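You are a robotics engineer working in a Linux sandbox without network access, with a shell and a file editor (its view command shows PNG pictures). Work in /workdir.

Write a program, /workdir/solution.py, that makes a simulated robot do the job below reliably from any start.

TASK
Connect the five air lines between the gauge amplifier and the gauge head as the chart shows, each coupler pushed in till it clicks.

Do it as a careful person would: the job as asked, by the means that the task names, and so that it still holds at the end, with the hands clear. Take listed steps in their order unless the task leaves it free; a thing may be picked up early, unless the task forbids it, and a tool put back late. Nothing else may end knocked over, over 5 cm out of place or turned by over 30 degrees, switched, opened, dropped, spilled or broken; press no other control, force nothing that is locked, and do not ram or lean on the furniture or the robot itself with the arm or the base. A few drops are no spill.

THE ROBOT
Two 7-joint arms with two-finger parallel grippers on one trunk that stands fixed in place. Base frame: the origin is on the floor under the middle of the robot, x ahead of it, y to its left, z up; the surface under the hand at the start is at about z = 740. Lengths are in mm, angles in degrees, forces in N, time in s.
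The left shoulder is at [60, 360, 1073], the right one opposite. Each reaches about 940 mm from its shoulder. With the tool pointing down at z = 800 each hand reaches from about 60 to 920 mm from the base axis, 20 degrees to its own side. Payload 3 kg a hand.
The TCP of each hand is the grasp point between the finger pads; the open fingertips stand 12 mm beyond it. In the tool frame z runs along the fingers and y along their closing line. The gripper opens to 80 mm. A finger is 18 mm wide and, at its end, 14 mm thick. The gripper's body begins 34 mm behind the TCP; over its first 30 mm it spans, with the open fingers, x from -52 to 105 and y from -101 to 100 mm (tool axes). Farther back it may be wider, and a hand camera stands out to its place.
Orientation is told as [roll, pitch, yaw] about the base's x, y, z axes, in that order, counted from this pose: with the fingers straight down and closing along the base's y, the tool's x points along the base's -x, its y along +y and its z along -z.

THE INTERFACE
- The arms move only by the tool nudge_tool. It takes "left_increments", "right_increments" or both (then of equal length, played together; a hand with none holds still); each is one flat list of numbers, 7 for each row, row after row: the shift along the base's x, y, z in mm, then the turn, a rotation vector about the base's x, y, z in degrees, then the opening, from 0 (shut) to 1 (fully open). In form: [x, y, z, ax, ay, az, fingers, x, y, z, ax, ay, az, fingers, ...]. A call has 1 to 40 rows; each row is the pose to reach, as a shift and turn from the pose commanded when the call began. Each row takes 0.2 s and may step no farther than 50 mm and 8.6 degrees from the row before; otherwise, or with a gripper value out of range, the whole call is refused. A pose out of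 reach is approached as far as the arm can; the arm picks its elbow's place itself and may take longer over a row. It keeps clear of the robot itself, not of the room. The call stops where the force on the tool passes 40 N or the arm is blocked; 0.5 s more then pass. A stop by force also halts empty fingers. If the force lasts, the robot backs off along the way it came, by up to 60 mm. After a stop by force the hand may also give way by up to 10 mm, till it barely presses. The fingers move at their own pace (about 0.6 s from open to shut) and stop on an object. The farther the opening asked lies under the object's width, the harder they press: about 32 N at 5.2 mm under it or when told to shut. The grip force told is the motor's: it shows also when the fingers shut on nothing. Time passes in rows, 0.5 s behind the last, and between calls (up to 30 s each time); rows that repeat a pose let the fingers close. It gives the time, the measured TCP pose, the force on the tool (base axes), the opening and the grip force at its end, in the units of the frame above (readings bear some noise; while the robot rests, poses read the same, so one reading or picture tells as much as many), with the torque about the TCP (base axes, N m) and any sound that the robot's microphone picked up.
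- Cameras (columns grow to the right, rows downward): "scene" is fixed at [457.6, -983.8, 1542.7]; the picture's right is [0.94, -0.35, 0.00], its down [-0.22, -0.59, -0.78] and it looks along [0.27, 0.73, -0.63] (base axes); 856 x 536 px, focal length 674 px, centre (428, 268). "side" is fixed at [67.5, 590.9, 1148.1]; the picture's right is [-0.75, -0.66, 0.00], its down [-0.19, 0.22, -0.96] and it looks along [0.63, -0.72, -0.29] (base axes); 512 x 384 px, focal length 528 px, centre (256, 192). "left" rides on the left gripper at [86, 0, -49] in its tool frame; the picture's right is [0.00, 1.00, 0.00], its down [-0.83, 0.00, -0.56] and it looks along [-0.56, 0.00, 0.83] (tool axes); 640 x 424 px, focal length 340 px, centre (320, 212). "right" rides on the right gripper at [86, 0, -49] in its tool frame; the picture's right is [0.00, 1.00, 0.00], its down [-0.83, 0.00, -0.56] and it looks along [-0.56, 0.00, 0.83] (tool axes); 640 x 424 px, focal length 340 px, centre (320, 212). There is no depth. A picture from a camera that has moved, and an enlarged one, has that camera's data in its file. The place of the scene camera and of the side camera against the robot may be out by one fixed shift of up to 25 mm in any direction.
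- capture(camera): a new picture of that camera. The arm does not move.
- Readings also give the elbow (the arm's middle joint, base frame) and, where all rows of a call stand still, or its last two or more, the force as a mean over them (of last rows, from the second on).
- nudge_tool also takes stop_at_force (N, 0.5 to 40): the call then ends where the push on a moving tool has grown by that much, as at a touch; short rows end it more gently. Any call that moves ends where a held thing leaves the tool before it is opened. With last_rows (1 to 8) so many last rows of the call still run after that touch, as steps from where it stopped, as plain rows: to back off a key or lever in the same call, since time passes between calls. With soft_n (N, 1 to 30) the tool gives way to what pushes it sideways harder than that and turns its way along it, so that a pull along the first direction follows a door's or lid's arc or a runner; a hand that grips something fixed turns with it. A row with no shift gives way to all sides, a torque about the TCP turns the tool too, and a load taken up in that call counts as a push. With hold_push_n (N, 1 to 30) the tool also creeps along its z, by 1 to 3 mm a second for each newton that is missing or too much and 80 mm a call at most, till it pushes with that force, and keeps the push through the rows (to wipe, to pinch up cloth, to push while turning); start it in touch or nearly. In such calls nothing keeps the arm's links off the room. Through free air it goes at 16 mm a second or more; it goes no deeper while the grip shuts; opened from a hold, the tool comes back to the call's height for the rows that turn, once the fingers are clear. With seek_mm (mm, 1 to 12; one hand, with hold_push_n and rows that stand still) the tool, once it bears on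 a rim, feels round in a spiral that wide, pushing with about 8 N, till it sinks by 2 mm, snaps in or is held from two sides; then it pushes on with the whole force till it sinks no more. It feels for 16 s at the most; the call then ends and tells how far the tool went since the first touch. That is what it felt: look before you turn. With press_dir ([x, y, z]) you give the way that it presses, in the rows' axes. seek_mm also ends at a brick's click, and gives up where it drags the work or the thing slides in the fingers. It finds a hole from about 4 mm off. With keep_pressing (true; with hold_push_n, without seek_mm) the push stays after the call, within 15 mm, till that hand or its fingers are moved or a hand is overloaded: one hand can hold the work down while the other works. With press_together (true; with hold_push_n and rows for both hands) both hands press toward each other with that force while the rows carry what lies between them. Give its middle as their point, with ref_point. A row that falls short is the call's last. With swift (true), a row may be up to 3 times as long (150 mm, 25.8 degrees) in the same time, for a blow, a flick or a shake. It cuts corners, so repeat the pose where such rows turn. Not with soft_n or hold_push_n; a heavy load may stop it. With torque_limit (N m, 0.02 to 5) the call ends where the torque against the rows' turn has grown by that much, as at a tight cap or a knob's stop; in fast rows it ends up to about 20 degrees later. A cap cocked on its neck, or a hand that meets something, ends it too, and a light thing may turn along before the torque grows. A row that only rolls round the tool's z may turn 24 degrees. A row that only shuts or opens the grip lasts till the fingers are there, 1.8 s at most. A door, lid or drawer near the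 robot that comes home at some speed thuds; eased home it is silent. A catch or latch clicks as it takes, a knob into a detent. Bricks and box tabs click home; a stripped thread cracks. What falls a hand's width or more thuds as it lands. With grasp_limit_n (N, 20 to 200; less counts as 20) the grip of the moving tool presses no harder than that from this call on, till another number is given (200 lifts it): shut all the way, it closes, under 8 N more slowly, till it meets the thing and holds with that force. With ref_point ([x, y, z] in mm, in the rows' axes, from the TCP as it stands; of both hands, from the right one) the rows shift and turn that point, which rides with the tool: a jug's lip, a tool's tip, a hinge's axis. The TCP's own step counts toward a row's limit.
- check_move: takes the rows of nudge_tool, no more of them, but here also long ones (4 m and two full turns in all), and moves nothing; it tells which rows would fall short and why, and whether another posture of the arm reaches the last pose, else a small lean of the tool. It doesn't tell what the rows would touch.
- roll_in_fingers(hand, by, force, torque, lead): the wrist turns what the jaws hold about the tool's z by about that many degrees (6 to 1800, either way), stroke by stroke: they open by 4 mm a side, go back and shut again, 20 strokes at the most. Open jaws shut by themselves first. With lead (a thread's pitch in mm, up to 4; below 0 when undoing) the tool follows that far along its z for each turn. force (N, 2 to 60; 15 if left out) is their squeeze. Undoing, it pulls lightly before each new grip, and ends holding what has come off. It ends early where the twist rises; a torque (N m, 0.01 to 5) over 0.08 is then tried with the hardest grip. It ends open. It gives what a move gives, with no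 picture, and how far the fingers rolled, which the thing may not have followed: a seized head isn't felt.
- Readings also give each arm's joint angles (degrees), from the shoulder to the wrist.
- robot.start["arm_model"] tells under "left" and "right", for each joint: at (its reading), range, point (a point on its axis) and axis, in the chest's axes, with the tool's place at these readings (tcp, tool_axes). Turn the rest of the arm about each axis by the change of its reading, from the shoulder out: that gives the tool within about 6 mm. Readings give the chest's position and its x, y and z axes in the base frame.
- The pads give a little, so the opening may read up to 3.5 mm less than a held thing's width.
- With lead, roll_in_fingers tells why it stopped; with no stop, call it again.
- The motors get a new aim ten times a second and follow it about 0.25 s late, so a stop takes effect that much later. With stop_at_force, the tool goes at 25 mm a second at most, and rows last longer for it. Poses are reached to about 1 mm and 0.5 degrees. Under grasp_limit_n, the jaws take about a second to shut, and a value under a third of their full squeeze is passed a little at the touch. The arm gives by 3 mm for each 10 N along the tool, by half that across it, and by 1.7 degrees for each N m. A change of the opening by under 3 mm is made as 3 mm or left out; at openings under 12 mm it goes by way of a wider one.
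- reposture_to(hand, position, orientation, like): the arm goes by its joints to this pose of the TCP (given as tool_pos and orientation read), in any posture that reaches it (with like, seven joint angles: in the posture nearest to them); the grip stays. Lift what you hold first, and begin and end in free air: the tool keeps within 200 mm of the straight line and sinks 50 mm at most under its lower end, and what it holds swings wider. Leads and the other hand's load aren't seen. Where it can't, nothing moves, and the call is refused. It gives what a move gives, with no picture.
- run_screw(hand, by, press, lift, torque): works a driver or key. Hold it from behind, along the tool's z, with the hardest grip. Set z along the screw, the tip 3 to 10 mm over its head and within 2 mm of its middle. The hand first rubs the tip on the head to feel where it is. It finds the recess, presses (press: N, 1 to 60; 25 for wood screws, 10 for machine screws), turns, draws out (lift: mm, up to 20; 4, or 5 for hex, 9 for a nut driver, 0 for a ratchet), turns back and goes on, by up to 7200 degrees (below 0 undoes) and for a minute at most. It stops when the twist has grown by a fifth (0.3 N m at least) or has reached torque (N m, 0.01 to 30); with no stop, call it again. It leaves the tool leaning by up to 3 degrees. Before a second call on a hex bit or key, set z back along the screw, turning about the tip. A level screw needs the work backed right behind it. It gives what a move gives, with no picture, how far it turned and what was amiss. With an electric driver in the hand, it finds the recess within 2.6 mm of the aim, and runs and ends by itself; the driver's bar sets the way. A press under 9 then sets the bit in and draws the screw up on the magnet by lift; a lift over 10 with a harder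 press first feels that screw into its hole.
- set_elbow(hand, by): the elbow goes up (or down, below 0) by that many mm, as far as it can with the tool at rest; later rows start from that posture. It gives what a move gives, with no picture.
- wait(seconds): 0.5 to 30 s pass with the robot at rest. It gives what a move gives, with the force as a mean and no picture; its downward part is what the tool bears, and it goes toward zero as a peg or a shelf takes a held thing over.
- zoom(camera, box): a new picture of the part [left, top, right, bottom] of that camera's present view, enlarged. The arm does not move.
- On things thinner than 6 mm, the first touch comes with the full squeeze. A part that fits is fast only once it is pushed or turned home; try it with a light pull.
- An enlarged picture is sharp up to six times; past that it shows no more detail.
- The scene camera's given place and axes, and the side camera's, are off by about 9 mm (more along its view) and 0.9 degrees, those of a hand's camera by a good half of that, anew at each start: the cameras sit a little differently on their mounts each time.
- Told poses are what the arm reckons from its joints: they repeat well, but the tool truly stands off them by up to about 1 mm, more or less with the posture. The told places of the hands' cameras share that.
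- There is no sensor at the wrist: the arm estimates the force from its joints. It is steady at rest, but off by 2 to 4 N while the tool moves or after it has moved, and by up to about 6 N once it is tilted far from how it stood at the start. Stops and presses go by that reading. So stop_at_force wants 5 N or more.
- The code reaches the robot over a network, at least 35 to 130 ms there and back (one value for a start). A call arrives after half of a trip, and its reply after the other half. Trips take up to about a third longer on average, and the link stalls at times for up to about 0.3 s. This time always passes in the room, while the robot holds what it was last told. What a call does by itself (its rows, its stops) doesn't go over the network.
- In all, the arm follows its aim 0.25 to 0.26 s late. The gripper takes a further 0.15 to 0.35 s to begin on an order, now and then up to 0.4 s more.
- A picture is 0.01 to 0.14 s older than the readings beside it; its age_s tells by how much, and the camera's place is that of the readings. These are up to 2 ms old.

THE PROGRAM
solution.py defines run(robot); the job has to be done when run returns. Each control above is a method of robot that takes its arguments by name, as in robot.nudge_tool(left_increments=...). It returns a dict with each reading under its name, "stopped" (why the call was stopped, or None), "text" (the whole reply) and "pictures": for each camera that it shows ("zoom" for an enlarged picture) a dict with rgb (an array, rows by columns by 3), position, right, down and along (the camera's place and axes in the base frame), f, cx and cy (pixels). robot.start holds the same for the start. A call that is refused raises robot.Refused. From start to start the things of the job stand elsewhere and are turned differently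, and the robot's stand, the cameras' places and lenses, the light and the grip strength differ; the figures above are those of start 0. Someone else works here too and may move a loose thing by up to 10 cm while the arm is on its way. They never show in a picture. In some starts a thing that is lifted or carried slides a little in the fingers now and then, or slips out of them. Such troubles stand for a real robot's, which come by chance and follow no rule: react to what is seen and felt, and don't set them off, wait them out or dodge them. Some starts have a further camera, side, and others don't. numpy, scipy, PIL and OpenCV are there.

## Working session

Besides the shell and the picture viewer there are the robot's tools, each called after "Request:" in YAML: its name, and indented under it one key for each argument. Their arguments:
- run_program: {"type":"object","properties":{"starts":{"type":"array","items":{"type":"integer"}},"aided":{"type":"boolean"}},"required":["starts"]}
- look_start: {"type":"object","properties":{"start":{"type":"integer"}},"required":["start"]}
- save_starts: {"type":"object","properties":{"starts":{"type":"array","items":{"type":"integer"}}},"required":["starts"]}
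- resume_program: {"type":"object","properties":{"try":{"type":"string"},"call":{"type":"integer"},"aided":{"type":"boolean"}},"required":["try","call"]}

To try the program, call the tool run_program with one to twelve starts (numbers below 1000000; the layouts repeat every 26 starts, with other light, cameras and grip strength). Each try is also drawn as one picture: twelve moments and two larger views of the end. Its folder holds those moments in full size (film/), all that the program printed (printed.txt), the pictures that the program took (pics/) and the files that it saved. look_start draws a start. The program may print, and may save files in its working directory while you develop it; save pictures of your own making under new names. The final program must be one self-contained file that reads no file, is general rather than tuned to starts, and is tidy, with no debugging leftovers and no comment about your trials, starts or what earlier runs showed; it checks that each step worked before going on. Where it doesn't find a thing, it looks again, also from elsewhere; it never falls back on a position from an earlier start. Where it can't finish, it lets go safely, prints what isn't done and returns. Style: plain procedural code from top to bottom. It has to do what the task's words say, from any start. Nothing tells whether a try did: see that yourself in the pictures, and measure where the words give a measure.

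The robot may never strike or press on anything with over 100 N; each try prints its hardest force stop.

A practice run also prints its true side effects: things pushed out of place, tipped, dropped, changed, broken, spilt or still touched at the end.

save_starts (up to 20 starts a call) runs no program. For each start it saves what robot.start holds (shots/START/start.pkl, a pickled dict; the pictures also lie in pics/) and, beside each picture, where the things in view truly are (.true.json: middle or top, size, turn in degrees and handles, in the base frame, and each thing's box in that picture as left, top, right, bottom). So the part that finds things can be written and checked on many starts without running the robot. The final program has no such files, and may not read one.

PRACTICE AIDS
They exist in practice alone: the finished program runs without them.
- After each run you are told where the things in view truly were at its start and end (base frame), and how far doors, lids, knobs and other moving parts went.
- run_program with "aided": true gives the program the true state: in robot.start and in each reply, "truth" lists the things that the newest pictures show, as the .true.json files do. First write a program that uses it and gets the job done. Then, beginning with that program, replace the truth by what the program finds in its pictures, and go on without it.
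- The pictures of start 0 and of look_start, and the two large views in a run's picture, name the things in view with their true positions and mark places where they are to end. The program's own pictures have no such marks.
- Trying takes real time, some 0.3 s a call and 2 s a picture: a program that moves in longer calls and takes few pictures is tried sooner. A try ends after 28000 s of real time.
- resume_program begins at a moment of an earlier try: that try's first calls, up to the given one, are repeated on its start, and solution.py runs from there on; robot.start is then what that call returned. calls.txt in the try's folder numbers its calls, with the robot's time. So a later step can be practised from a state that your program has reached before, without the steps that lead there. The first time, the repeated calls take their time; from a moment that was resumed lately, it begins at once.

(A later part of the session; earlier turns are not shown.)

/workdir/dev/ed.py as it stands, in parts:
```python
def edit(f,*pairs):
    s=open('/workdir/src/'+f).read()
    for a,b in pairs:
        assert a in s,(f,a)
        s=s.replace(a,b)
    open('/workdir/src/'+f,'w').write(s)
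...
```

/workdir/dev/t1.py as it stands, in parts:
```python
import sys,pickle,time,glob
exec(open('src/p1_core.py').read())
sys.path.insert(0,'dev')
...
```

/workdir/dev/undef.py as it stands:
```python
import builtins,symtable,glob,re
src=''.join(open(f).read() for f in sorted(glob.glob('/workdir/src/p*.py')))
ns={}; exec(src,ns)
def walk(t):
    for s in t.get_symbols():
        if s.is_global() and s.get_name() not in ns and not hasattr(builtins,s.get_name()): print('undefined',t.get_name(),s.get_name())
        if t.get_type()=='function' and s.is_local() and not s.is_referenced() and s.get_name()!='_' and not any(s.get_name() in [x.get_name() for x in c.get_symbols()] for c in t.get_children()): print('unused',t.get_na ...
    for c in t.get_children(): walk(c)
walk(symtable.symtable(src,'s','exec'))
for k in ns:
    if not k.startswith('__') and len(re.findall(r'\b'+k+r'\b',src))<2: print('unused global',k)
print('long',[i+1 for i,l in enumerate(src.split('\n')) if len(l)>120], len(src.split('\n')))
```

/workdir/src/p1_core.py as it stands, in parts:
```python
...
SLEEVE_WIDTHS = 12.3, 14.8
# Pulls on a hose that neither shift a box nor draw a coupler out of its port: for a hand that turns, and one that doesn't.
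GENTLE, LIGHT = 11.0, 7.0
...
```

```bash
cd /workdir && ls runs | tail -30 && cat dev/trace.py && cat src/p2_chart.py src/p3_coupler.py
```

```text
023_start33
023_start39
023_start41
023_start45
023_start51
024_start0
024_start13
024_start4
024_start7
025_start52
025_start53
025_start54
025_start56
025_start57
025_start59
025_start65
025_start67
025_start71
025_start77
026_start81
026_start82
026_start84
026_start85
026_start86
026_start87
026_start88
026_start89
026_start91
026_start97
027_start87


# ======== development tracing (not part of the final program)
import sys,pickle as _pk, time as _time
np.set_printoptions(precision=1,suppress=True,linewidth=250)
_S=Record(n=0,truth=None,job=None,log=open('log.txt','w'),t0=_time.time())
def _log(*a):
    print('%6.1f'%_S.job.reading['time'] if _S.job else '',*a,file=_S.log,flush=True)
def _keep(name,**kw):
    _S.n+=1; _pk.dump(dict(truth=_S.truth,read={k:v for k,v in _S.job.reading.items() if k not in('pictures','arm_model')},**kw),open('%03d_%s.pkl'%(_S.n,name),'wb')); return _S.n
class _Robot:
    def __init__(s,r): s.r=r; s.start=r.start; s.Refused=r.Refused; s.calls=0
    def __getattr__(s,k):
        def f(**kw):
            L=getattr(s.r,k)(**kw); s.calls+=1
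            if L.get('truth') and k=='capture': _S.truth=L['truth']
            if L.get('stopped'): _log('   STOP call',s.calls,str(L['stopped'])[:100],[(np.array(L[h+'_tool_pos']),np.array(L[h+'_contact_force'])) for h in HANDS if h+'_increments' in kw])
            for l in L['text'].split('\n'):
                if 'heard' in l or 'short' in l: _log('   TEXT',l[:160])
            return L
        return f
def _err(c):
    T=[t for t in _S.truth or [] if t['name']==c.colour+' coupler']
    if not T: return ''
    t=min(T,key=lambda t:np.linalg.norm(c.centre-t['centre']))
    return 'err %s yaw %.0f tilt %.0f/%.0f'%((c.centre-t['centre'])@c.axes,(bearing(c.axes[:,0])-t['yaw'])%180-90,np.degrees(np.arcsin(c.axes[2,0])),t['tilt']-90)
def _slim(v): return Record(picture=v.picture,eye=v.eye,axes=v.axes,focal=v.focal,middle=v.middle,rgb=v.rgb)
def _wrap(name,after):
    f=globals()[name]
    def g(*a,**k):
        if a and hasattr(a[0],'robot'): _S.job=a[0]
        r=f(*a,**k); after(r,*a,**k); return r
    globals()[name]=g
def _g(g): return g and '%s %s rpy %s z %.1f open %d cost %.0f %s'%(g.hand,g.handle.part,Rotation.from_matrix(g.pose[1]@np.diag([-1,1,-1])).as_euler('xyz',degrees=True).round(),g.pose[0][2],g.opening,g.cost,'direct' if g.direct else '')
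def _state(job): return {k:v for k,v in vars(job).items() if k not in('robot','reading')}
_wrap('measure_box',lambda r,job,n:_log('box',n,r,job.boxes[n].face,'%.1f %.1f'%(job.boxes[n].yaw,job.boxes[n].slope*176)))
_wrap('find_chart',lambda r,job:_log('chart',[(c[0],*p.values()) for c,p in r.ports.items()]))
_wrap('survey',lambda r,job,*a,**k:_log('SURVEY #%d call %d'%(_keep('survey',views=[_slim(v) for v in r],job=_state(job)),job.robot.calls),len(job.plugged),'in;',*['%s(%d,%d,%d|%.1f)'%(c.colour[0],*c.centre[:2],bearing(c.axes[:,0]),c.likeness) for c in sorted(job.couplers,key=lambda c:c.colour)]))
_wrap('fit_coupler',lambda r,c,views,spread,in_hand=False:_log('  fit #%d'%_keep('hand' if in_hand else 'fit%d'%len(views),guess=c,views=[_slim(v) for v in views],result=r),'hand' if in_hand else len(views),r.colour,r.centre,'d',(r.centre-c.centre)@c.axes,'c %.2f'%r.contrast,_err(r)))
_wrap('plan_grasp',lambda r,*a,**k:_log('  plan',_g(r)))
_wrap('pick_hose',lambda r,job,c,*a,**k:_log(' pick hose',c.colour,r and 'width %.1f at %s'%(r.width,r.pose[0])))
_wrap('towing_spot',lambda r,job,g,c,l:_log(' tow to',r and r[0],round(l)))
_wrap('pick_coupler',lambda r,job,c,*a,**k:_log(' pick',c.colour,r and 'width %.1f z %.1f'%(r.width,r.pose[0][2])))
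_wrap('sight_port',lambda r,job,v,c,n:_log('  port #%d'%_keep('port',views=[_slim(v)],job=_state(job),end=(c,n)),c,n,r,job.boxes[n].face))
_wrap('check_grip',lambda r,job,g,v,p:_log('  grip',r[1],job.reading[g.hand+'_width'],(r[0].pose[0]-r[0].coupler.centre)@r[0].coupler.axes,'%.1f/%d'%(-np.degrees(np.arcsin(r[0].coupler.axes[:,0]@r[0].pose[1][:,2])),p.pitch)))
_wrap('regrip',lambda r,job,g,b,p:_log('  REGRIP',job.reading[g.hand+'_width'],hand_pose(job,g.hand)[0]))
_wrap('push_box',lambda r,job,n,f,y:_log(' PUSHED',n,f))
_wrap('press_again',lambda r,job,c,n:_log(' AGAIN',c,n,job.entered.get((c,n))))
_wrap('depth_of',lambda r,job,g,n:_log('   depth %.1f'%r,hand_force(job,g.hand)@frame(job.boxes[n].yaw),job.reading[g.hand+'_width']))
_wrap('plug_in',lambda r,job,g,n,p:_log(' PLUG',g.coupler.colour,n,r,job.entered.get((g.coupler.colour,n))))
_wrap('plugging_posture',lambda r,job,c,n:_log(' posture',c.colour,n,r and list(vars(r).values())))
_wrap('lay_down',lambda r,job,g,h:_log(' LAID',g.coupler.colour,hand_pose(job,g.hand)[0]))
_wrap('rake_out',lambda r,job,k:_log(' RAKED',k.hand,k.pose[0],round(k.length)))
_wrap('haul_out',lambda r,job,b:_log(' HAULED'))
_wrap('holding',lambda r,job,g:(not r or abs(hand_force(job,g.hand)).max()>8 and sys._getframe(2).f_code.co_name!='push_home') and _log('   hold',r,hand_pose(job,g.hand)[0],hand_force(job,g.hand),job.reading[g.hand+'_width']))
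_wrap('measure_boxes',lambda r,job:setattr(_S,'home',dict(job.boxes)))
_next=next_end
def next_end(job): return _next(job) if job.reading['time']<1700 else None
_run=run
def run(robot):
    try: _run(_Robot(robot))
    finally:
        j=_S.job; print('plugged',len(j.plugged),'clicked',sum(j.entered.values()),'tries',{k[0][0]+k[1][0]:v for k,v in j.tries.items() if v>1},'moved',[(n[0],round(float(np.linalg.norm((b.face+80*heading(b.yaw)-_S.home[n].face-80*heading(_S.home[n].yaw))[:2]))),round(float(b.yaw-_S.home[n].yaw))) for n,b in j.boxes.items() if hasattr(_S,'home')],'real %.0f'%(_time.time()-_S.t0))


# ---------------------------------------------------------------- the chart

def read_labels(box):
    """Small pictures, dark on light, of the labels over a box's five ports."""
    view, box = box.portrait, box.portrait.box
    back, right = heading(box.yaw), heading(box.yaw - 90)
    ink = grey(view) * (-1 if box.name == "gauge head" else 1)
    return [sample(view, ink, grid(port_place(box, index) + 18.5 * back + (BOX_HEIGHT - PORT_HEIGHT) * UP,
                                   -back, right, np.arange(-14, 14.1, 0.5), np.arange(-9, 9.1, 0.5)))
            for index in range(5)]


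def find_bars(view):
    """The corners of the coloured bars on a sheet of paper, from the top bar down."""
    rgb = cv2.GaussianBlur(view.rgb.astype(np.float32), (0, 0), 0.7)
    palest = rgb.min(2)
    paper = (palest > 0.72 * np.percentile(palest, 96)) & (palest > 0.7 * rgb.max(2))
    count, patches, stats, _ = cv2.connectedComponentsWithStats((~paper).astype(np.uint8), connectivity=4)
    level = view.axes[:2] @ np.cross(view.axes[2], UP)
    bars = []
    for number in range(1, count):
        area = stats[number, cv2.CC_STAT_AREA]
        if not 400 < area < 15000:
            continue
        pixels = np.argwhere(patches == number)[:, ::-1].astype(np.float32)
        _, sides, angle = cv2.minAreaRect(pixels)
        if area > 0.6 * sides[0] * sides[1] and 5 * min(sides) < max(sides) < 16 * min(sides):
            right = heading(angle if sides[0] > sides[1] else angle + 90)[:2]
            right *= np.sign(right @ level)
            outward = CORNERS @ np.array([right, [-right[1], right[0]]])
            bars.append(pixels[np.argmax(pixels @ outward.T, 0)] + outward / 2)
    return sorted(bars, key=lambda corners: corners.mean(0) @ [-level[1], level[0]])


def match_glyphs(view, centres, down, right, labels):
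    """For each glyph on the chart the port that bears it, and how well they match, the worst first."""
    scale, image = 35 / 24, grey(view)
    glyphs = [sample(view, image, grid(centre, down, right, scale * np.arange(-17, 17.1, 0.5),
                                       scale * np.arange(-12, 12.1, 0.5))) for centre in centres]
    alike = np.array([[cv2.matchTemplate(glyph, label, cv2.TM_CCOEFF_NORMED).max() for label in labels]
                      for glyph in glyphs])
    rows, ports = linear_sum_assignment(-alike)
    return ports, np.sort(alike[rows, ports] * (alike.argmax(1) == ports))


def read_chart(view, boxes):
    """The chart's place and, for each colour, its port on either box; None if it can't be read."""
    bars = find_bars(view)
    if len(bars) != 4:
        return None
    lens = np.array([[view.focal, 0, view.middle[0]], [0, view.focal, view.middle[1]], [0, 0, 1]])
    labels = {name: read_labels(box) for name, box in boxes.items()}
    readings = []
    for white_row in range(5):
        model = np.array([[118 * x, 12.8 * y + CHART_ROW * row, 0] for row in range(5) if row != white_row
                          for x, y in CORNERS])
        _, spin, shift = cv2.solvePnP(model, np.concatenate(bars), lens, None, flags=cv2.SOLVEPNP_SQPNP)
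        right, down, _ = cv2.Rodrigues(spin)[0].T @ view.axes
        rows = view.eye + shift.ravel() @ view.axes + np.outer(np.arange(5), CHART_ROW * down)
        numbers, number_matches = match_glyphs(view, rows - 147 * right, down, right, labels["amplifier"])
        letters, letter_matches = match_glyphs(view, rows + 147 * right, down, right, labels["gauge head"])
        if min(number_matches[1], letter_matches[1]) < 0.8:
            continue
        ends = rows[:, None] + np.r_[-108:-70:4, 72:110:4][:, None] * right
        tints = np.median(sample(view, log_colours(view.rgb), ends), 1)
        tints += COLOURS["white"] - tints[white_row]
        colours = linear_sum_assignment(np.linalg.norm((tints[:, None] - list(COLOURS.values()))[..., :2], axis=2))[1]
        ports = {list(COLOURS)[colour]: {"amplifier": int(number), "gauge head": int(letter)}
                 for colour, number, letter in zip(colours, numbers, letters)}
        block = rows[0], np.stack([right, down, np.cross(right, down)], 1), [-212, -100, -3], [212, 210, 60]
        readings.append(Record(ports=ports, block=block, score=number_matches.sum() + letter_matches.sum()))
    return max(readings, key=lambda reading: reading.score, default=None)


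# ---------------------------------------------------------------- couplers and hoses
# A coupler's own axes are: toward its tip, to its left, up. From its middle, the nipple
# reaches from 12 to 25, the hex from 2 to 12, the sleeve from -18 to 2, the boot from -25 to -18.

def open_table(view, blocks):
    """The pixels in which neither a block nor the hand's own fingers hide the table."""
    visible = np.ones(view.rgb.shape[:2], np.uint8)
    visible[int(view.middle[1] + 0.29 * view.focal):] = 0
    for origin, axes, low, high in blocks:
        corners = origin + np.array(list(product(*zip(low, high)))) @ axes.T
        cv2.fillConvexPoly(visible, cv2.convexHull(project(view, corners).clip(-9999, 9999).astype(np.int32)), 0)
    return visible


def find_colours(view, blocks):
    """Adds to a view its colours against the table's, and each line colour's share in each pixel."""
    colours = log_colours(cv2.GaussianBlur(view.rgb, (0, 0), 0.7))
    view.open = open_table(view, blocks)
    places = grid(TABLE * UP, heading(0), heading(90), np.arange(440, 800, 6), view.eye[1] + np.arange(-220, 220, 6))
    seen = sample(view, view.open, places) > 0
    view.colours = colours - np.median(sample(view, colours, places)[seen] if seen.any() else colours[0], 0)
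    view.shares = {}
    for name, colour in COLOURS.items():
        weights = np.float32([1, 1, 1 if name == "white" else 0.4])
        wanted, shown = np.float32(colour) * weights, view.colours * weights
        along = shown @ wanted / (wanted @ wanted)
        aside = np.linalg.norm(shown - along[..., None] * wanted, axis=2) / np.linalg.norm(wanted)
        view.shares[name] = np.clip(along - aside, 0, 1)
    return view


def coupler_likeness(view, colour, centres, axes):
    """How much the picture looks like a coupler of a colour at each pose, up to about 1."""
    def part(image, alongs, sides, height):
        own = np.array([[along, side, height] for along in alongs for side in sides])
        return sample(view, image, centres[:, None] + own @ axes.transpose(0, 2, 1))

    share = view.shares[colour]
    stripes = part(share, (-15, -10, -5, -1), (-4.5, 0, 4.5), 4).reshape(-1, 4, 3).mean(1)
    sleeve = (stripes.mean(1) + stripes.min(1)) / 2
    flanks = part(share, (-21, -14, -8, -2), (-12, 12), 0).mean(1)
    boot = part(view.colours, (-23, -21), (-1.5, 1.5), 2).mean(1)
    brass = part(view.colours, (5, 9), (-4, 0, 4), 4).mean(1) + part(view.colours, (15, 19, 23), (0,), 1).mean(1)
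    dark = np.clip(-boot[:, 2] / 0.7 + np.minimum(boot[:, 1], 0), 0, 1.2)
    glare = part(view.colours, (5, 9), (-4, 0, 4), 4)[..., 2].mean(1) * (colour != "white")
    golden = np.clip(np.maximum(-brass[:, 1] - abs(brass[:, 0]), glare - 0.3) / 0.5, 0, 1.2)
    hose = part(share, (-29, -33), (0,), 0).mean(1)
    return (sleeve - 0.6 * flanks) * (0.5 * dark + 0.3 * golden + 0.2 * hose)


def find_couplers(view, colour):
    """The couplers of a colour that lie on the table in a picture."""
    step = 2.0
    places = grid(LYING_HEIGHT * UP, heading(0), heading(90), np.arange(380, 960, step), np.arange(-760, 760, step))
    share = sample(view, view.shares[colour] * view.open, places)
    blobs = cv2.GaussianBlur(share, (0, 0), 4.5 / step) - cv2.GaussianBlur(share, (0, 0), 15 / step)
    tops = np.argwhere((blobs == cv2.dilate(blobs, np.ones((9, 9)))) & (blobs > 0.24))
    trials = np.array(list(product(np.arange(0, 360, 7.5), np.arange(2, 13, 1.5), np.arange(-4.5, 5, 1.5))))
    axes = frame(trials[:, :1])
    shifts = axes[:, :, 0] * trials[:, 1:2] + axes[:, :, 1] * trials[:, 2:]
    found = []
    for row, column in sorted(tops, key=lambda at: -blobs[tuple(at)])[:25]:
        likeness = coupler_likeness(view, colour, places[row, column] + shifts, axes)
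        best = likeness.argmax()
        found.append(Record(colour=colour, centre=places[row, column] + shifts[best], axes=axes[best],
                            likeness=likeness[best]))
    return [one for one in found if one.likeness > 0.3]


def apart(one, other):
    """Whether two sightings can be of different couplers."""
    return np.linalg.norm(one.centre - other.centre) > (60 if one.colour == other.colour else 14)


def distinct(couplers, counts):
    """The clearest of the sightings that lie at one place, and of those no more than each colour's count."""
    kept = []
    for one in sorted(couplers, key=lambda one: -one.likeness):
        wanted = sum(other.colour == one.colour for other in kept) < counts[one.colour]
        if wanted and all(apart(one, other) for other in kept):
            kept.append(one)
    return kept


def outline(coupler, eye, in_hand):
    """The coupler's edges that show from an eye: points in its own axes, with a way across each edge."""
    sight = unit(eye - coupler.centre) @ coupler.axes
    tipward = np.array([1.0, 0.0, 0.0])
    side = unit(np.cross(tipward, sight))
    top = np.cross(side, tipward)

    def flank(first, last, sign):
        along, radius = np.linspace(first, last, 6).T
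        return np.outer(along, tipward) + sign * np.outer(radius, side), np.tile(side, (6, 1))

    def arc(along, radius, first, last):
        angles = np.radians(np.linspace(first, last, 6))[:, None]
        spokes = np.cos(angles) * top + np.sin(angles) * side
        across = np.cross(np.cross(spokes, tipward), sight)
        return along * tipward + radius * spokes, across / np.linalg.norm(across, axis=1, keepdims=True)

    edges = []
    for sign in (-1, 1):
        edges += [arc(2, 7.5, 5 * sign, 45 * sign), flank((-24, 3.45), (-20, 4.45), sign),
                  arc(-18, 4.9 if sight[0] < 0.1 else 7.0, 5 * sign, 40 * sign)]
        if in_hand:
            edges += [arc(-18, 4.9, 45 * sign, 70 * sign), arc(-18, 4.9, 75 * sign, 100 * sign),
                      arc(-25, 1.95, 5 * sign, 55 * sign), arc(-18, 6.5, 10 * sign, 90 * sign)]
        else:
            edges += [flank((-16, 7.5), (-9, 7.5), sign), flank((-7, 7.5), (1, 7.5), sign),
                      flank((3, 7.7), (11, 7.7), sign), flank((14, 3.0), (23, 3.0), sign)]
    return np.array(edges).transpose(1, 0, 2, 3)


def fit_coupler(coupler, views, spread, in_hand=False):
    """The pose near a guess whose outline best meets the pictures' edges.

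    The spread tells how far the guess may be out: along its three axes, in tilt and in yaw.
    """
    def poses(trials):
        turns = turn(np.insert(trials[:, 3:], 0, 0, axis=1))
        return coupler.centre + trials[:, :3] @ coupler.axes.T, coupler.axes @ turns

    random = np.random.default_rng(0)
    mean, scatter = np.zeros(5), np.diag(np.square(spread))
    for width in (0.8, 0.4, 0.2) if in_hand else (1.4, 0.6):
        images = [cv2.GaussianBlur(log_colours(view.rgb), (0, 0),
                                   0.7 * width * view.focal / np.linalg.norm(coupler.centre - view.eye))
                  for view in views]
        for _ in range(8):
            trials = random.multivariate_normal(mean, scatter, 300)
            centres, axes = poses(trials)
            contrast = 0
            for view, image in zip(views, images):
                points, across = outline(coupler, view.eye, in_hand)
                one, other = (sample(view, image, centres[:, None] + own.reshape(-1, 3) @ axes.transpose(0, 2, 1),
                                     cv2.BORDER_REPLICATE)
                              for own in (points + width * across, points - width * across))
                steps = (one - other).reshape(len(trials), *points.shape).mean(2)
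                contrast += np.sqrt(np.linalg.norm(steps, axis=2) + 0.05).mean(1) / len(views)
            elite = trials[np.argsort(0.003 * np.square(trials / spread).sum(1) - contrast)[:30]]
            mean, scatter = elite.mean(0), np.cov(elite.T) + 0.3 * scatter
    centres, axes = poses(mean[None])
    return changed(coupler, centre=centres[0], axes=axes[0], contrast=contrast.max())


def find_hoses(view):
    """For each colour, the places on the table where a hose or a sleeve shows."""
    step = 1.5
    places = grid((TABLE + 3) * UP, heading(0), heading(90), np.arange(442, 900, step), np.arange(-660, 660, step))
    seen = sample(view, cv2.erode(view.open, np.ones((5, 5))), places) > 0
    hoses = {}
    for colour, share in view.shares.items():
        ridges = cv2.morphologyEx(sample(view, share, places), cv2.MORPH_TOPHAT, np.ones((13, 13)))
        hoses[colour] = places[seen & (ridges > 0.3)]
    return hoses


def trace_hose(hose, coupler):
    """Stretches of a hose, one after the other from a coupler on: their place, heading and distance along it."""
    stretches, length = [], 25.0
    last = coupler.centre - length * coupler.axes[:, 0]
    ahead = hose[np.linalg.norm(hose - coupler.centre, axis=1) > 28]
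    while len(ahead) and length < LINE_SPAN:
        nearest = ahead[np.linalg.norm(ahead - last, axis=1).argmin()]
        if np.linalg.norm(nearest - last) > (110 if stretches else 250):
            break
        near = hose[np.linalg.norm(hose - nearest, axis=1) < 12]
        spreads, ways = np.linalg.eigh((near - near.mean(0)).T @ (near - near.mean(0)))
        slender = len(near) > 10 and spreads[2] > 4 * spreads[1]
        if slender:
            length, last = length + np.linalg.norm(near.mean(0) - last), near.mean(0)
            stretches.append(Record(place=last, yaw=bearing(ways[:, 2]), length=length))
        ahead = ahead[np.linalg.norm(ahead - nearest, axis=1) > (13 if slender else 4)]
    return stretches
```

```bash
cd /workdir && python3 - <<'E'
exec(open('/workdir/dev/ed.py').read())
edit('p1_core.py',("# Pulls on a hose that neither shift a box nor draw a coupler out of its port: for a hand that turns, and one that doesn't.","# Pulls on a hose that shift no box and undo no coupler: for a hand that turns, and for one that doesn't."))
E
./mk.sh dev/trace.py; python3 dev/undef.py | head; cat dev/ed.py; cat dev/e1.sh dev/lg.sh dev/bx.py
```

```text
unused blocks_of foot
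unused find_port_rows brass
unused genexpr .0
unused measure_rings reach
unused measure_rings brass
unused follow_box view
unused follow_box known
unused read_labels back
unused read_labels right
unused read_labels ink

def edit(f,*pairs):
    s=open('/workdir/src/'+f).read()
    for a,b in pairs:
        assert a in s,(f,a)
        s=s.replace(a,b)
    open('/workdir/src/'+f,'w').write(s)
def between(f,a,b,new):
    s=open('/workdir/src/'+f).read(); i=s.index(a); j=s.index(b,i) if b else len(s)
    open('/workdir/src/'+f,'w').write(s[:i]+new+s[j:])
#!/bin/bash
# e1.sh RUN colourletter from to : log with only that colour's couplers in the surveys
W=400 /workdir/dev/lg.sh $1 $3 $4 | grep -v "grip True\| port " | python3 -c "
import sys,re
for l in sys.stdin:
    l=l.rstrip()
    if 'SURVEY' in l: l=l.split(';')[0].replace('SURVEY ','S').replace(' call',' c')+' '+' '.join(re.findall(r'[$2]\([^)]*\)',l))
    print(l.replace('F changed by as much as was asked; the commanded','F').replace('stopped in ','')[:150])"
#!/bin/bash
# lg.sh RUN [from] [to]
awk -v a=${2:-0} -v b=${3:-99999} '$1>=a && $1<=b' /workdir/runs/$1/log.txt | grep -v "fit #\|depth\|posture\|TEXT heard: snap" | awk '/ plan /{p=$0;next} / pick /{if(p)print p;p=""} /SURVEY/{if(p)print p;p=""} {print}' | sed 's/array//g; s/(the readings are from.*\[(/ [(/; s/the force on the tool/F/; s/  */ /g; s/|[0-9.]*)/)/g; s/gauge head/head/; s/amplifier/amp/' | cut -c1-${W:-200}
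from env import *
for r in sys.argv[1:]:
    last={}
    for f in sorted(glob.glob('/workdir/runs/%s/*.pkl'%r)):
        d=pickle.load(open(f,'rb'))
        for t in d['truth'] or []:
            if 'gauge' in t['name']:
                c=np.array(t['centre'])
                if t['name'] not in last or np.linalg.norm(c-last[t['name']])>6: print(r,os.path.basename(f),d['read']['time'],t['name'],c,t['yaw']); last[t['name']]=c
        if 'job' in d and 'survey' in f:
            for n,b in d['job']['boxes'].items():
                if n+'e' not in last or np.linalg.norm(b.face-last[n+'e'])>6: print('   est',os.path.basename(f),d['read']['time'],n,b.face,round(b.yaw)); last[n+'e']=b.face
```

Request:
run_program:
  starts: [110,111,113,115,116,117,118,120,121,122,123,124]
  aided: true

```text
start 110: the program ran to its end; ended at 694 s after 341 calls; force stops 0; side effects: none; picture: runs/028_start110/film.png
truly, at the start (base frame, mm): blue air line middle [695.0, 1.0, 744.0]; blue coupler middle [735.0, 274.0, 747.0], turned 170.0 degrees; blue coupler middle [641.0, -271.0, 747.0], turned 171.0 degrees; red air line middle [482.0, -89.0, 743.0]; red coupler middle [481.0, 189.0, 747.0], turned -180.0 degrees; red coupler middle [483.0, -367.0, 747.0], turned -180.0 degrees; yellow air line middle [681.0, -122.0, 743.0]; yellow coupler middle [689.0, 155.0, 747.0], turned 173.0 degrees; yellow coupler middle [663.0, -399.0, 747.0], turned 178.0 degrees; green air line middle [521.0, -100.0, 743.0]; green coupler middle [516.0, 178.0, 747.0], turned -179.0 degrees; green coupler middle [528.0, -378.0, 747.0], turned -179.0 degrees; white air line middle [630.0, -15.0, 743.0]; white coupler middle [684.0, 257.0, 747.0], turned 169.0 degrees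; white coupler middle [576.0, -288.0, 747.0], turned 169.0 degrees; gauge amplifier middle [825.0, 37.0, 820.0], turned -82.0 degrees
truly, at the end (base frame, mm): blue air line middle [622.0, -63.0, 750.0]; blue coupler middle [726.0, 113.0, 768.0], turned 97.0 degrees; blue coupler middle [711.0, -232.0, 768.0], turned -94.0 degrees; red air line middle [609.0, -123.0, 754.0]; red coupler middle [732.0, 69.0, 768.0], turned 98.0 degrees; red coupler middle [705.0, -320.0, 767.0], turned -93.0 degrees; yellow air line middle [671.0, -116.0, 751.0]; yellow coupler middle [738.0, 25.0, 768.0], turned 98.0 degrees; yellow coupler middle [717.0, -144.0, 768.0], turned -94.0 degrees; green air line middle [591.0, -145.0, 751.0]; green coupler middle [744.0, -18.0, 768.0], turned 98.0 degrees; green coupler middle [708.0, -276.0, 768.0], turned -94.0 degrees; white air line middle [615.0, -75.0, 751.0]; white coupler middle [750.0, -62.0, 768.0], turned 97.0 degrees; white coupler middle [713.0, -188.0, 768.0], turned -94.0 degrees
plugged 10 clicked 10 tries {'ga': 2} moved [('a', 0, 0), ('g', 0, 0)] real 1560

start 111: the program ran to its end; ended at 830 s after 443 calls; force stops 0; side effects: none; picture: runs/028_start111/film.png
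truly, at the start (base frame, mm): blue air line middle [654.0, 46.0, 744.0]; blue coupler middle [703.0, 318.0, 747.0], turned 169.0 degrees; blue coupler middle [604.0, -225.0, 747.0], turned 169.0 degrees; red air line middle [475.0, -55.0, 743.0]; red coupler middle [468.0, 223.0, 747.0], turned -179.0 degrees; red coupler middle [482.0, -333.0, 747.0], turned -179.0 degrees; yellow air line middle [737.0, -88.0, 743.0]; yellow coupler middle [722.0, 189.0, 747.0], turned 176.0 degrees; yellow coupler middle [780.0, -361.0, 747.0], turned -172.0 degrees; green air line middle [632.0, -98.0, 743.0]; green coupler middle [642.0, 178.0, 747.0], turned 173.0 degrees; green coupler middle [625.0, -374.0, 747.0], turned 178.0 degrees; white air line middle [631.0, -109.0, 744.0]; white coupler middle [569.0, 161.0, 747.0], turned -167.0 degrees; white coupler middle [695.0, -380.0, 747.0], turned -167.0 degrees; gauge amplifier middle [802.0, 95.0, 820.0], turned -93.0 degrees
truly, at the end (base frame, mm): blue air line middle [613.0, 5.0, 753.0]; blue coupler middle [719.0, 187.0, 768.0], turned 88.0 degrees; blue coupler middle [722.0, -180.0, 768.0], turned -86.0 degrees; red air line middle [622.0, -66.0, 758.0]; red coupler middle [717.0, 144.0, 767.0], turned 88.0 degrees; red coupler middle [725.0, -267.0, 768.0], turned -88.0 degrees; yellow air line middle [616.0, -49.0, 760.0]; yellow coupler middle [715.0, 100.0, 768.0], turned 87.0 degrees; yellow coupler middle [717.0, -92.0, 768.0], turned -87.0 degrees; green air line middle [593.0, -83.0, 749.0]; green coupler middle [713.0, 56.0, 768.0], turned 87.0 degrees; green coupler middle [723.0, -224.0, 768.0], turned -87.0 degrees; white air line middle [638.0, -81.0, 752.0]; white coupler middle [711.0,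 12.0, 768.0], turned -93.0 degrees; white coupler middle [720.0, -136.0, 768.0], turned -87.0 degrees
plugged 10 clicked 10 tries {'ya': 2} moved [('a', 0, 0), ('g', 30, 5)] real 1747

start 113: the program ran to its end; ended at 771 s after 380 calls; force stops 0; side effects: none; picture: runs/028_start113/film.png
truly, at the start (base frame, mm): blue air line middle [682.0, -57.0, 743.0]; blue coupler middle [687.0, 218.0, 747.0], turned -179.0 degrees; blue coupler middle [671.0, -332.0, 747.0], turned 179.0 degrees; red air line middle [675.0, 23.0, 744.0]; red coupler middle [650.0, 298.0, 747.0], turned -173.0 degrees; red coupler middle [694.0, -252.0, 747.0], turned 177.0 degrees; yellow air line middle [740.0, 29.0, 743.0]; yellow coupler middle [736.0, 307.0, 747.0], turned -179.0 degrees; yellow coupler middle [743.0, -249.0, 747.0], turned -179.0 degrees; green air line middle [555.0, 27.0, 743.0]; green coupler middle [527.0, 303.0, 747.0], turned -174.0 degrees; green coupler middle [585.0, -250.0, 747.0], turned -174.0 degrees; white air line middle [627.0, -79.0, 743.0]; white coupler middle [639.0, 199.0, 747.0], turned -178.0 degrees; white coupler middle [604.0, -356.0, 747.0], turned 175.0 degrees; gauge amplifier middle [846.0, 104.0, 820.0], turned -78.0 degrees
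truly, at the end (base frame, mm): blue air line middle [641.0, -23.0, 749.0]; blue coupler middle [743.0, 169.0, 768.0], turned 103.0 degrees; blue coupler middle [774.0, -176.0, 768.0], turned -90.0 degrees; red air line middle [661.0, -83.0, 748.0]; red coupler middle [753.0, 126.0, 768.0], turned 103.0 degrees; red coupler middle [775.0, -264.0, 768.0], turned -90.0 degrees; yellow air line middle [633.0, -43.0, 752.0]; yellow coupler middle [763.0, 84.0, 768.0], turned 103.0 degrees; yellow coupler middle [774.0, -89.0, 768.0], turned -89.0 degrees; green air line middle [639.0, -101.0, 751.0]; green coupler middle [773.0, 40.0, 767.0], turned 104.0 degrees; green coupler middle [775.0, -220.0, 768.0], turned -90.0 degrees; white air line middle [639.0, -60.0, 752.0]; white coupler middle [783.0, -2.0, 768.0], turned 103.0 degrees; white coupler middle [774.0, -132.0, 768.0], turned -90.0 degrees
plugged 10 clicked 10 tries {'ya': 2, 'ba': 2, 'ra': 2} moved [('a', 2, 2), ('g', 0, 0)] real 1685

start 115: the program ran to its end; ended at 1724 s after 970 calls; force stops 12, the hardest at 146 N; side effects: air amp tipped; air amp was pushed out of place; picture: runs/028_start115/film.png
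truly, at the start (base frame, mm): blue air line middle [683.0, -80.0, 744.0]; blue coupler middle [630.0, 193.0, 747.0], turned -170.0 degrees; blue coupler middle [728.0, -353.0, 747.0], turned -179.0 degrees; red air line middle [496.0, -79.0, 743.0]; red coupler middle [487.0, 199.0, 747.0], turned -178.0 degrees; red coupler middle [505.0, -357.0, 747.0], turned -178.0 degrees; yellow air line middle [724.0, 81.0, 744.0]; yellow coupler middle [766.0, 355.0, 747.0], turned 162.0 degrees; yellow coupler middle [681.0, -193.0, 748.0], turned 164.0 degrees; green air line middle [531.0, 68.0, 743.0]; green coupler middle [530.0, 346.0, 747.0], turned -180.0 degrees; green coupler middle [533.0, -210.0, 747.0], turned -180.0 degrees; white air line middle [686.0, -94.0, 743.0]; white coupler middle [724.0, 180.0, 747.0], turned 173.0 degrees; white coupler middle [651.0, -367.0, 747.0], turned 179.0 degrees; gauge head middle [809.0, -134.0, 795.0], turned -85.0 degrees
truly, at the end (base frame, mm): blue air line middle [610.0, 191.0, 808.0]; blue coupler middle [665.0, 325.0, 903.0], turned 102.0 degrees; blue coupler middle [640.0, -7.0, 768.0], turned -103.0 degrees; red air line middle [455.0, 76.0, 744.0]; red coupler middle [477.0, 320.0, 747.0], turned 157.0 degrees; red coupler middle [619.0, -92.0, 768.0], turned -103.0 degrees; yellow air line middle [605.0, 250.0, 805.0]; yellow coupler middle [606.0, 245.0, 751.0], turned -2.0 degrees; yellow coupler middle [659.0, 79.0, 768.0], turned -103.0 degrees; green air line middle [501.0, 112.0, 749.0]; green coupler middle [534.0, 368.0, 748.0], turned 172.0 degrees; green coupler middle [630.0, -50.0, 768.0], turned -103.0 degrees; white air line middle [581.0, 17.0, 751.0]; white coupler middle [595.0, 171.0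, 748.0], turned 23.0 degrees; white coupler middle [650.0, 36.0, 768.0], turned -104.0 degrees; gauge amplifier middle [738.0, 253.0, 815.0], turned -75.0 degrees
Not done: the blue line is not connected to the amplifier.
Not done: the red line is not connected to the amplifier.
Not done: the yellow line is not connected to the amplifier.
Not done: the green line is not connected to the amplifier.
Not done: the white line is not connected to the amplifier.
plugged 5 clicked 7 tries {'wa': 10, 'yg': 2, 'ya': 10, 'ba': 10, 'ga': 10, 'ra': 7} moved [('a', 1, 0), ('g', 130, -18)] real 2656

start 116: the program ran to its end; ended at 645 s after 318 calls; force stops 0; side effects: none; picture: runs/028_start116/film.png
truly, at the start (base frame, mm): blue air line middle [572.0, 88.0, 744.0]; blue coupler middle [496.0, 345.0, 747.0], turned 177.0 degrees; blue coupler middle [629.0, -169.0, 747.0], turned 167.0 degrees; red air line middle [511.0, -75.0, 743.0]; red coupler middle [493.0, 202.0, 747.0], turned -178.0 degrees; red coupler middle [528.0, -353.0, 747.0], turned -176.0 degrees; yellow air line middle [704.0, -32.0, 743.0]; yellow coupler middle [690.0, 246.0, 747.0], turned -177.0 degrees; yellow coupler middle [717.0, -309.0, 747.0], turned -177.0 degrees; green air line middle [553.0, 72.0, 743.0]; green coupler middle [573.0, 350.0, 747.0], turned 176.0 degrees; green coupler middle [530.0, -204.0, 747.0], turned 175.0 degrees; white air line middle [596.0, -82.0, 743.0]; white coupler middle [578.0, 193.0, 747.0], turned -170.0 degrees; white coupler middle [596.0, -359.0, 747.0], turned -179.0 degrees; gauge head middle [813.0, -135.0, 795.0], turned -88.0 degrees
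truly, at the end (base frame, mm): blue air line middle [628.0, 49.0, 749.0]; blue coupler middle [765.0, 222.0, 768.0], turned 88.0 degrees; blue coupler middle [716.0, -135.0, 768.0], turned -90.0 degrees; red air line middle [638.0, -19.0, 759.0]; red coupler middle [764.0, 178.0, 767.0], turned 88.0 degrees; red coupler middle [718.0, -223.0, 768.0], turned -90.0 degrees; yellow air line middle [607.0, 9.0, 752.0]; yellow coupler middle [762.0, 134.0, 768.0], turned 86.0 degrees; yellow coupler middle [715.0, -47.0, 768.0], turned -89.0 degrees; green air line middle [620.0, -10.0, 757.0]; green coupler middle [760.0, 90.0, 768.0], turned 87.0 degrees; green coupler middle [718.0, -179.0, 768.0], turned -89.0 degrees; white air line middle [602.0, -1.0, 750.0]; white coupler middle [757.0, 47.0, 768.0], turned 87.0 degrees; white coupler middle [717.0, -91.0, 768.0], turned -89.0 degrees
plugged 10 clicked 10 tries {} moved [('g', 2, -2), ('a', 1, 1)] real 1523

start 117: the program ran to its end; ended at 703 s after 344 calls; force stops 0; side effects: none; picture: runs/028_start117/film.png
truly, at the start (base frame, mm): blue air line middle [766.0, -22.0, 743.0]; blue coupler middle [746.0, 256.0, 747.0], turned -176.0 degrees; blue coupler middle [788.0, -299.0, 747.0], turned -174.0 degrees; red air line middle [527.0, 78.0, 743.0]; red coupler middle [543.0, 356.0, 747.0], turned 177.0 degrees; red coupler middle [512.0, -199.0, 747.0], turned 177.0 degrees; yellow air line middle [714.0, 147.0, 743.0]; yellow coupler middle [728.0, 425.0, 747.0], turned 177.0 degrees; yellow coupler middle [699.0, -130.0, 747.0], turned 177.0 degrees; green air line middle [572.0, -18.0, 743.0]; green coupler middle [589.0, 260.0, 747.0], turned 177.0 degrees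; green coupler middle [556.0, -295.0, 747.0], turned 177.0 degrees; white air line middle [612.0, 137.0, 743.0]; white coupler middle [618.0, 415.0, 747.0], turned 179.0 degrees; white coupler middle [607.0, -141.0, 747.0], turned 179.0 degrees; gauge head middle [853.0, -73.0, 797.0], turned -89.0 degrees
truly, at the end (base frame, mm): blue air line middle [653.0, 101.0, 749.0]; blue coupler middle [763.0, 277.0, 768.0], turned 93.0 degrees; blue coupler middle [776.0, -72.0, 768.0], turned -89.0 degrees; red air line middle [665.0, 35.0, 756.0]; red coupler middle [765.0, 233.0, 768.0], turned 93.0 degrees; red coupler middle [777.0, -160.0, 767.0], turned -89.0 degrees; yellow air line middle [646.0, 127.0, 750.0]; yellow coupler middle [767.0, 189.0, 768.0], turned 92.0 degrees; yellow coupler middle [773.0, 16.0, 768.0], turned -90.0 degrees; green air line middle [638.0, 14.0, 752.0]; green coupler middle [769.0, 145.0, 768.0], turned 93.0 degrees; green coupler middle [776.0, -116.0, 768.0], turned -89.0 degrees; white air line middle [633.0, 35.0, 750.0]; white coupler middle [771.0, 101.0, 768.0], turned 92.0 degrees; white coupler middle [775.0, -28.0, 768.0], turned -89.0 degrees
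plugged 10 clicked 10 tries {'ba': 3} moved [('a', 0, 0), ('g', 21, 0)] real 1483

start 118: the program ran to its end; ended at 661 s after 331 calls; force stops 0; side effects: none; picture: runs/028_start118/film.png
truly, at the start (base frame, mm): blue air line middle [625.0, -54.0, 743.0]; blue coupler middle [635.0, 223.0, 747.0], turned 178.0 degrees; blue coupler middle [614.0, -330.0, 747.0], turned 178.0 degrees; red air line middle [497.0, 64.0, 743.0]; red coupler middle [494.0, 342.0, 747.0], turned -179.0 degrees; red coupler middle [499.0, -214.0, 747.0], turned -180.0 degrees; yellow air line middle [619.0, 57.0, 744.0]; yellow coupler middle [588.0, 332.0, 747.0], turned -174.0 degrees; yellow coupler middle [650.0, -217.0, 747.0], turned -180.0 degrees; green air line middle [535.0, -130.0, 744.0]; green coupler middle [528.0, 146.0, 747.0], turned -180.0 degrees; green coupler middle [529.0, -405.0, 747.0], turned 179.0 degrees; white air line middle [551.0, -61.0, 743.0]; white coupler middle [590.0, 212.0, 747.0], turned 174.0 degrees; white coupler middle [515.0, -332.0, 747.0], turned -177.0 degrees; gauge head middle [818.0, -172.0, 795.0], turned -92.0 degrees
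truly, at the end (base frame, mm): blue air line middle [598.0, 5.0, 749.0]; blue coupler middle [704.0, 180.0, 768.0], turned 107.0 degrees; blue coupler middle [720.0, -170.0, 768.0], turned -91.0 degrees; red air line middle [609.0, -68.0, 756.0]; red coupler middle [717.0, 138.0, 767.0], turned 107.0 degrees; red coupler middle [718.0, -258.0, 768.0], turned -91.0 degrees; yellow air line middle [601.0, -2.0, 752.0]; yellow coupler middle [730.0, 96.0, 768.0], turned 107.0 degrees; yellow coupler middle [722.0, -82.0, 768.0], turned -91.0 degrees; green air line middle [598.0, -94.0, 752.0]; green coupler middle [743.0, 54.0, 768.0], turned 107.0 degrees; green coupler middle [720.0, -214.0, 768.0], turned -91.0 degrees; white air line middle [601.0, -48.0, 751.0]; white coupler middle [755.0, 12.0, 768.0], turned 106.0 degrees; white coupler middle [722.0, -126.0, 768.0], turned -91.0 degrees
plugged 10 clicked 10 tries {} moved [('a', 0, 0), ('g', 0, 0)] real 1590

start 120: the program ran to its end; ended at 718 s after 356 calls; force stops 0; side effects: none; picture: runs/028_start120/film.png
truly, at the start (base frame, mm): blue air line middle [728.0, 58.0, 744.0]; blue coupler middle [776.0, 329.0, 747.0], turned 168.0 degrees; blue coupler middle [664.0, -210.0, 748.0], turned 174.0 degrees; red air line middle [566.0, -132.0, 743.0]; red coupler middle [525.0, 143.0, 747.0], turned -172.0 degrees; red coupler middle [606.0, -407.0, 747.0], turned -172.0 degrees; yellow air line middle [684.0, 51.0, 743.0]; yellow coupler middle [654.0, 327.0, 747.0], turned -174.0 degrees; yellow coupler middle [717.0, -222.0, 747.0], turned -179.0 degrees; green air line middle [592.0, 45.0, 743.0]; green coupler middle [581.0, 323.0, 747.0], turned -178.0 degrees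; green coupler middle [603.0, -233.0, 747.0], turned -178.0 degrees; white air line middle [665.0, -105.0, 743.0]; white coupler middle [615.0, 168.0, 747.0], turned -170.0 degrees; white coupler middle [715.0, -379.0, 747.0], turned -170.0 degrees; gauge head middle [867.0, -182.0, 795.0], turned -94.0 degrees
truly, at the end (base frame, mm): blue air line middle [713.0, 14.0, 751.0]; blue coupler middle [759.0, 153.0, 768.0], turned 117.0 degrees; blue coupler middle [769.0, -176.0, 768.0], turned -94.0 degrees; red air line middle [658.0, -86.0, 752.0]; red coupler middle [779.0, 114.0, 768.0], turned 118.0 degrees; red coupler middle [765.0, -264.0, 768.0], turned -94.0 degrees; yellow air line middle [697.0, -22.0, 760.0]; yellow coupler middle [800.0, 74.0, 768.0], turned 118.0 degrees; yellow coupler middle [775.0, -89.0, 768.0], turned -93.0 degrees; green air line middle [659.0, -97.0, 752.0]; green coupler middle [819.0, 35.0, 767.0], turned 117.0 degrees; green coupler middle [767.0, -220.0, 768.0], turned -93.0 degrees; white air line middle [679.0, -65.0, 750.0]; white coupler middle [838.0, -4.0, 768.0], turned 116.0 degrees; white coupler middle [772.0, -132.0, 768.0], turned -93.0 degrees
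plugged 10 clicked 10 tries {'ba': 2} moved [('a', 4, 2), ('g', 0, 0)] real 1774

start 121: the program ran to its end; ended at 752 s after 373 calls; force stops 0; side effects: none; picture: runs/028_start121/film.png
truly, at the start (base frame, mm): blue air line middle [695.0, -111.0, 743.0]; blue coupler middle [694.0, 167.0, 747.0], turned -180.0 degrees; blue coupler middle [695.0, -389.0, 747.0], turned -180.0 degrees; red air line middle [536.0, -118.0, 743.0]; red coupler middle [468.0, 152.0, 747.0], turned -166.0 degrees; red coupler middle [605.0, -387.0, 747.0], turned -166.0 degrees; yellow air line middle [708.0, 104.0, 743.0]; yellow coupler middle [708.0, 382.0, 747.0], turned 180.0 degrees; yellow coupler middle [707.0, -174.0, 747.0], turned 180.0 degrees; green air line middle [567.0, -15.0, 743.0]; green coupler middle [512.0, 257.0, 747.0], turned -168.0 degrees; green coupler middle [624.0, -288.0, 747.0], turned -167.0 degrees; white air line middle [594.0, 74.0, 743.0]; white coupler middle [599.0, 352.0, 747.0], turned 180.0 degrees; white coupler middle [568.0, -202.0, 751.0], turned 165.0 degrees; gauge amplifier middle [829.0, 125.0, 820.0], turned -89.0 degrees
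truly, at the end (base frame, mm): blue air line middle [612.0, 32.0, 749.0]; blue coupler middle [739.0, 209.0, 768.0], turned 93.0 degrees; blue coupler middle [719.0, -138.0, 768.0], turned -91.0 degrees; red air line middle [624.0, -29.0, 755.0]; red coupler middle [740.0, 165.0, 768.0], turned 93.0 degrees; red coupler middle [718.0, -226.0, 768.0], turned -91.0 degrees; yellow air line middle [589.0, 35.0, 751.0]; yellow coupler middle [743.0, 121.0, 768.0], turned 93.0 degrees; yellow coupler middle [719.0, -50.0, 768.0], turned -90.0 degrees; green air line middle [598.0, -42.0, 751.0]; green coupler middle [744.0, 77.0, 768.0], turned 92.0 degrees; green coupler middle [719.0, -182.0, 768.0], turned -91.0 degrees; white air line middle [619.0, 18.0, 754.0]; white coupler middle [746.0, 34.0, 768.0], turned 92.0 degrees; white coupler middle [720.0, -94.0, 767.0], turned -91.0 degrees
plugged 10 clicked 10 tries {'yg': 2} moved [('g', 0, 0), ('a', 1, 0)] real 1781

start 122: the program ran to its end; ended at 722 s after 355 calls; force stops 0; side effects: none; picture: runs/028_start122/film.png
truly, at the start (base frame, mm): blue air line middle [709.0, 35.0, 744.0]; blue coupler middle [677.0, 308.0, 747.0], turned 176.0 degrees; blue coupler middle [746.0, -238.0, 747.0], turned 177.0 degrees; red air line middle [648.0, -182.0, 743.0]; red coupler middle [646.0, 96.0, 747.0], turned -180.0 degrees; red coupler middle [650.0, -460.0, 747.0], turned -180.0 degrees; yellow air line middle [716.0, -69.0, 743.0]; yellow coupler middle [702.0, 202.0, 747.0], turned -168.0 degrees; yellow coupler middle [677.0, -342.0, 747.0], turned 176.0 degrees; green air line middle [548.0, -69.0, 743.0]; green coupler middle [586.0, 206.0, 747.0], turned 172.0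 degrees; green coupler middle [511.0, -345.0, 747.0], turned 172.0 degrees; white air line middle [615.0, 2.0, 743.0]; white coupler middle [622.0, 280.0, 747.0], turned 179.0 degrees; white coupler middle [609.0, -276.0, 747.0], turned 179.0 degrees; gauge head middle [848.0, -196.0, 795.0], turned -98.0 degrees
truly, at the end (base frame, mm): blue air line middle [631.0, -29.0, 749.0]; blue coupler middle [754.0, 156.0, 768.0], turned 108.0 degrees; blue coupler middle [752.0, -183.0, 768.0], turned -98.0 degrees; red air line middle [641.0, -71.0, 750.0]; red coupler middle [767.0, 114.0, 768.0], turned 108.0 degrees; red coupler middle [739.0, -270.0, 768.0], turned -98.0 degrees; yellow air line middle [634.0, -34.0, 749.0]; yellow coupler middle [780.0, 72.0, 768.0], turned 108.0 degrees; yellow coupler middle [764.0, -96.0, 768.0], turned -98.0 degrees; green air line middle [635.0, -93.0, 753.0]; green coupler middle [794.0, 30.0, 768.0], turned 108.0 degrees; green coupler middle [746.0, -227.0, 767.0], turned -98.0 degrees; white air line middle [641.0, -68.0, 752.0]; white coupler middle [807.0, -11.0, 768.0], turned 108.0 degrees; white coupler middle [758.0, -140.0, 768.0], turned -98.0 degrees
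plugged 10 clicked 10 tries {'bg': 2, 'rg': 2} moved [('g', 0, 0), ('a', 3, 2)] real 1680

start 123: the program ran to its end; ended at 809 s after 400 calls; force stops 2, the hardest at 40 N; side effects: none; picture: runs/028_start123/film.png
truly, at the start (base frame, mm): blue air line middle [655.0, -26.0, 743.0]; blue coupler middle [707.0, 247.0, 747.0], turned 171.0 degrees; blue coupler middle [605.0, -300.0, 747.0], turned 169.0 degrees; red air line middle [491.0, -114.0, 743.0]; red coupler middle [498.0, 164.0, 747.0], turned 179.0 degrees; red coupler middle [484.0, -392.0, 747.0], turned 179.0 degrees; yellow air line middle [692.0, -183.0, 743.0]; yellow coupler middle [659.0, 94.0, 748.0], turned -178.0 degrees; yellow coupler middle [724.0, -459.0, 747.0], turned -174.0 degrees; green air line middle [564.0, -213.0, 743.0]; green coupler middle [551.0, 65.0, 747.0], turned -177.0 degrees; green coupler middle [578.0, -490.0, 747.0], turned -177.0 degrees; white air line middle [585.0, -23.0, 743.0]; white coupler middle [608.0, 254.0, 747.0], turned 175.0 degrees; white coupler middle [539.0, -296.0, 748.0], turned 159.0 degrees; gauge amplifier middle [793.0, 24.0, 820.0], turned -92.0 degrees
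truly, at the end (base frame, mm): blue air line middle [591.0, -62.0, 750.0]; blue coupler middle [708.0, 111.0, 768.0], turned 91.0 degrees; blue coupler middle [709.0, -234.0, 768.0], turned -92.0 degrees; red air line middle [602.0, -126.0, 754.0]; red coupler middle [708.0, 67.0, 768.0], turned 90.0 degrees; red coupler middle [709.0, -322.0, 767.0], turned -90.0 degrees; yellow air line middle [634.0, -86.0, 750.0]; yellow coupler middle [708.0, 23.0, 768.0], turned 89.0 degrees; yellow coupler middle [710.0, -146.0, 768.0], turned -90.0 degrees; green air line middle [575.0, -146.0, 751.0]; green coupler middle [708.0, -21.0, 768.0], turned 90.0 degrees; green coupler middle [710.0, -278.0, 768.0], turned -90.0 degrees; white air line middle [578.0, -107.0, 750.0]; white coupler middle [706.0, -65.0, 768.0], turned 89.0 degrees; white coupler middle [710.0, -191.0, 768.0], turned -90.0 degrees
plugged 10 clicked 10 tries {'ya': 2, 'yg': 2, 'ba': 2} moved [('g', 20, 0), ('a', 3, 2)] real 1745

start 124: the program ran to its end; ended at 691 s after 347 calls; force stops 0; side effects: none; picture: runs/028_start124/film.png
truly, at the start (base frame, mm): blue air line middle [654.0, -22.0, 743.0]; blue coupler middle [638.0, 255.0, 747.0], turned -176.0 degrees; blue coupler middle [675.0, -298.0, 747.0], turned -179.0 degrees; red air line middle [602.0, 136.0, 743.0]; red coupler middle [648.0, 410.0, 747.0], turned 170.0 degrees; red coupler middle [570.0, -141.0, 747.0], turned 177.0 degrees; yellow air line middle [660.0, 67.0, 744.0]; yellow coupler middle [666.0, 345.0, 747.0], turned 179.0 degrees; yellow coupler middle [620.0, -206.0, 747.0], turned 161.0 degrees; green air line middle [474.0, 67.0, 743.0]; green coupler middle [487.0, 345.0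, 747.0], turned 177.0 degrees; green coupler middle [461.0, -210.0, 747.0], turned 177.0 degrees; white air line middle [561.0, -11.0, 743.0]; white coupler middle [588.0, 265.0, 747.0], turned 175.0 degrees; white coupler middle [535.0, -288.0, 747.0], turned 175.0 degrees; gauge head middle [786.0, -73.0, 795.0], turned -89.0 degrees
truly, at the end (base frame, mm): blue air line middle [589.0, 88.0, 749.0]; blue coupler middle [703.0, 284.0, 768.0], turned 99.0 degrees; blue coupler middle [689.0, -74.0, 768.0], turned -89.0 degrees; red air line middle [599.0, 39.0, 749.0]; red coupler middle [710.0, 241.0, 768.0], turned 99.0 degrees; red coupler middle [690.0, -162.0, 768.0], turned -89.0 degrees; yellow air line middle [643.0, 68.0, 757.0]; yellow coupler middle [716.0, 197.0, 768.0], turned 98.0 degrees; yellow coupler middle [687.0, 14.0, 768.0], turned -89.0 degrees; green air line middle [573.0, 23.0, 753.0]; green coupler middle [723.0, 154.0, 768.0], turned 98.0 degrees; green coupler middle [690.0, -118.0, 768.0], turned -89.0 degrees; white air line middle [569.0, 30.0, 751.0]; white coupler middle [729.0, 110.0, 768.0], turned 98.0 degrees; white coupler middle [688.0, -30.0, 768.0], turned -89.0 degrees
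plugged 10 clicked 10 tries {} moved [('g', 0, 0), ('a', 1, 0)] real 1621
```

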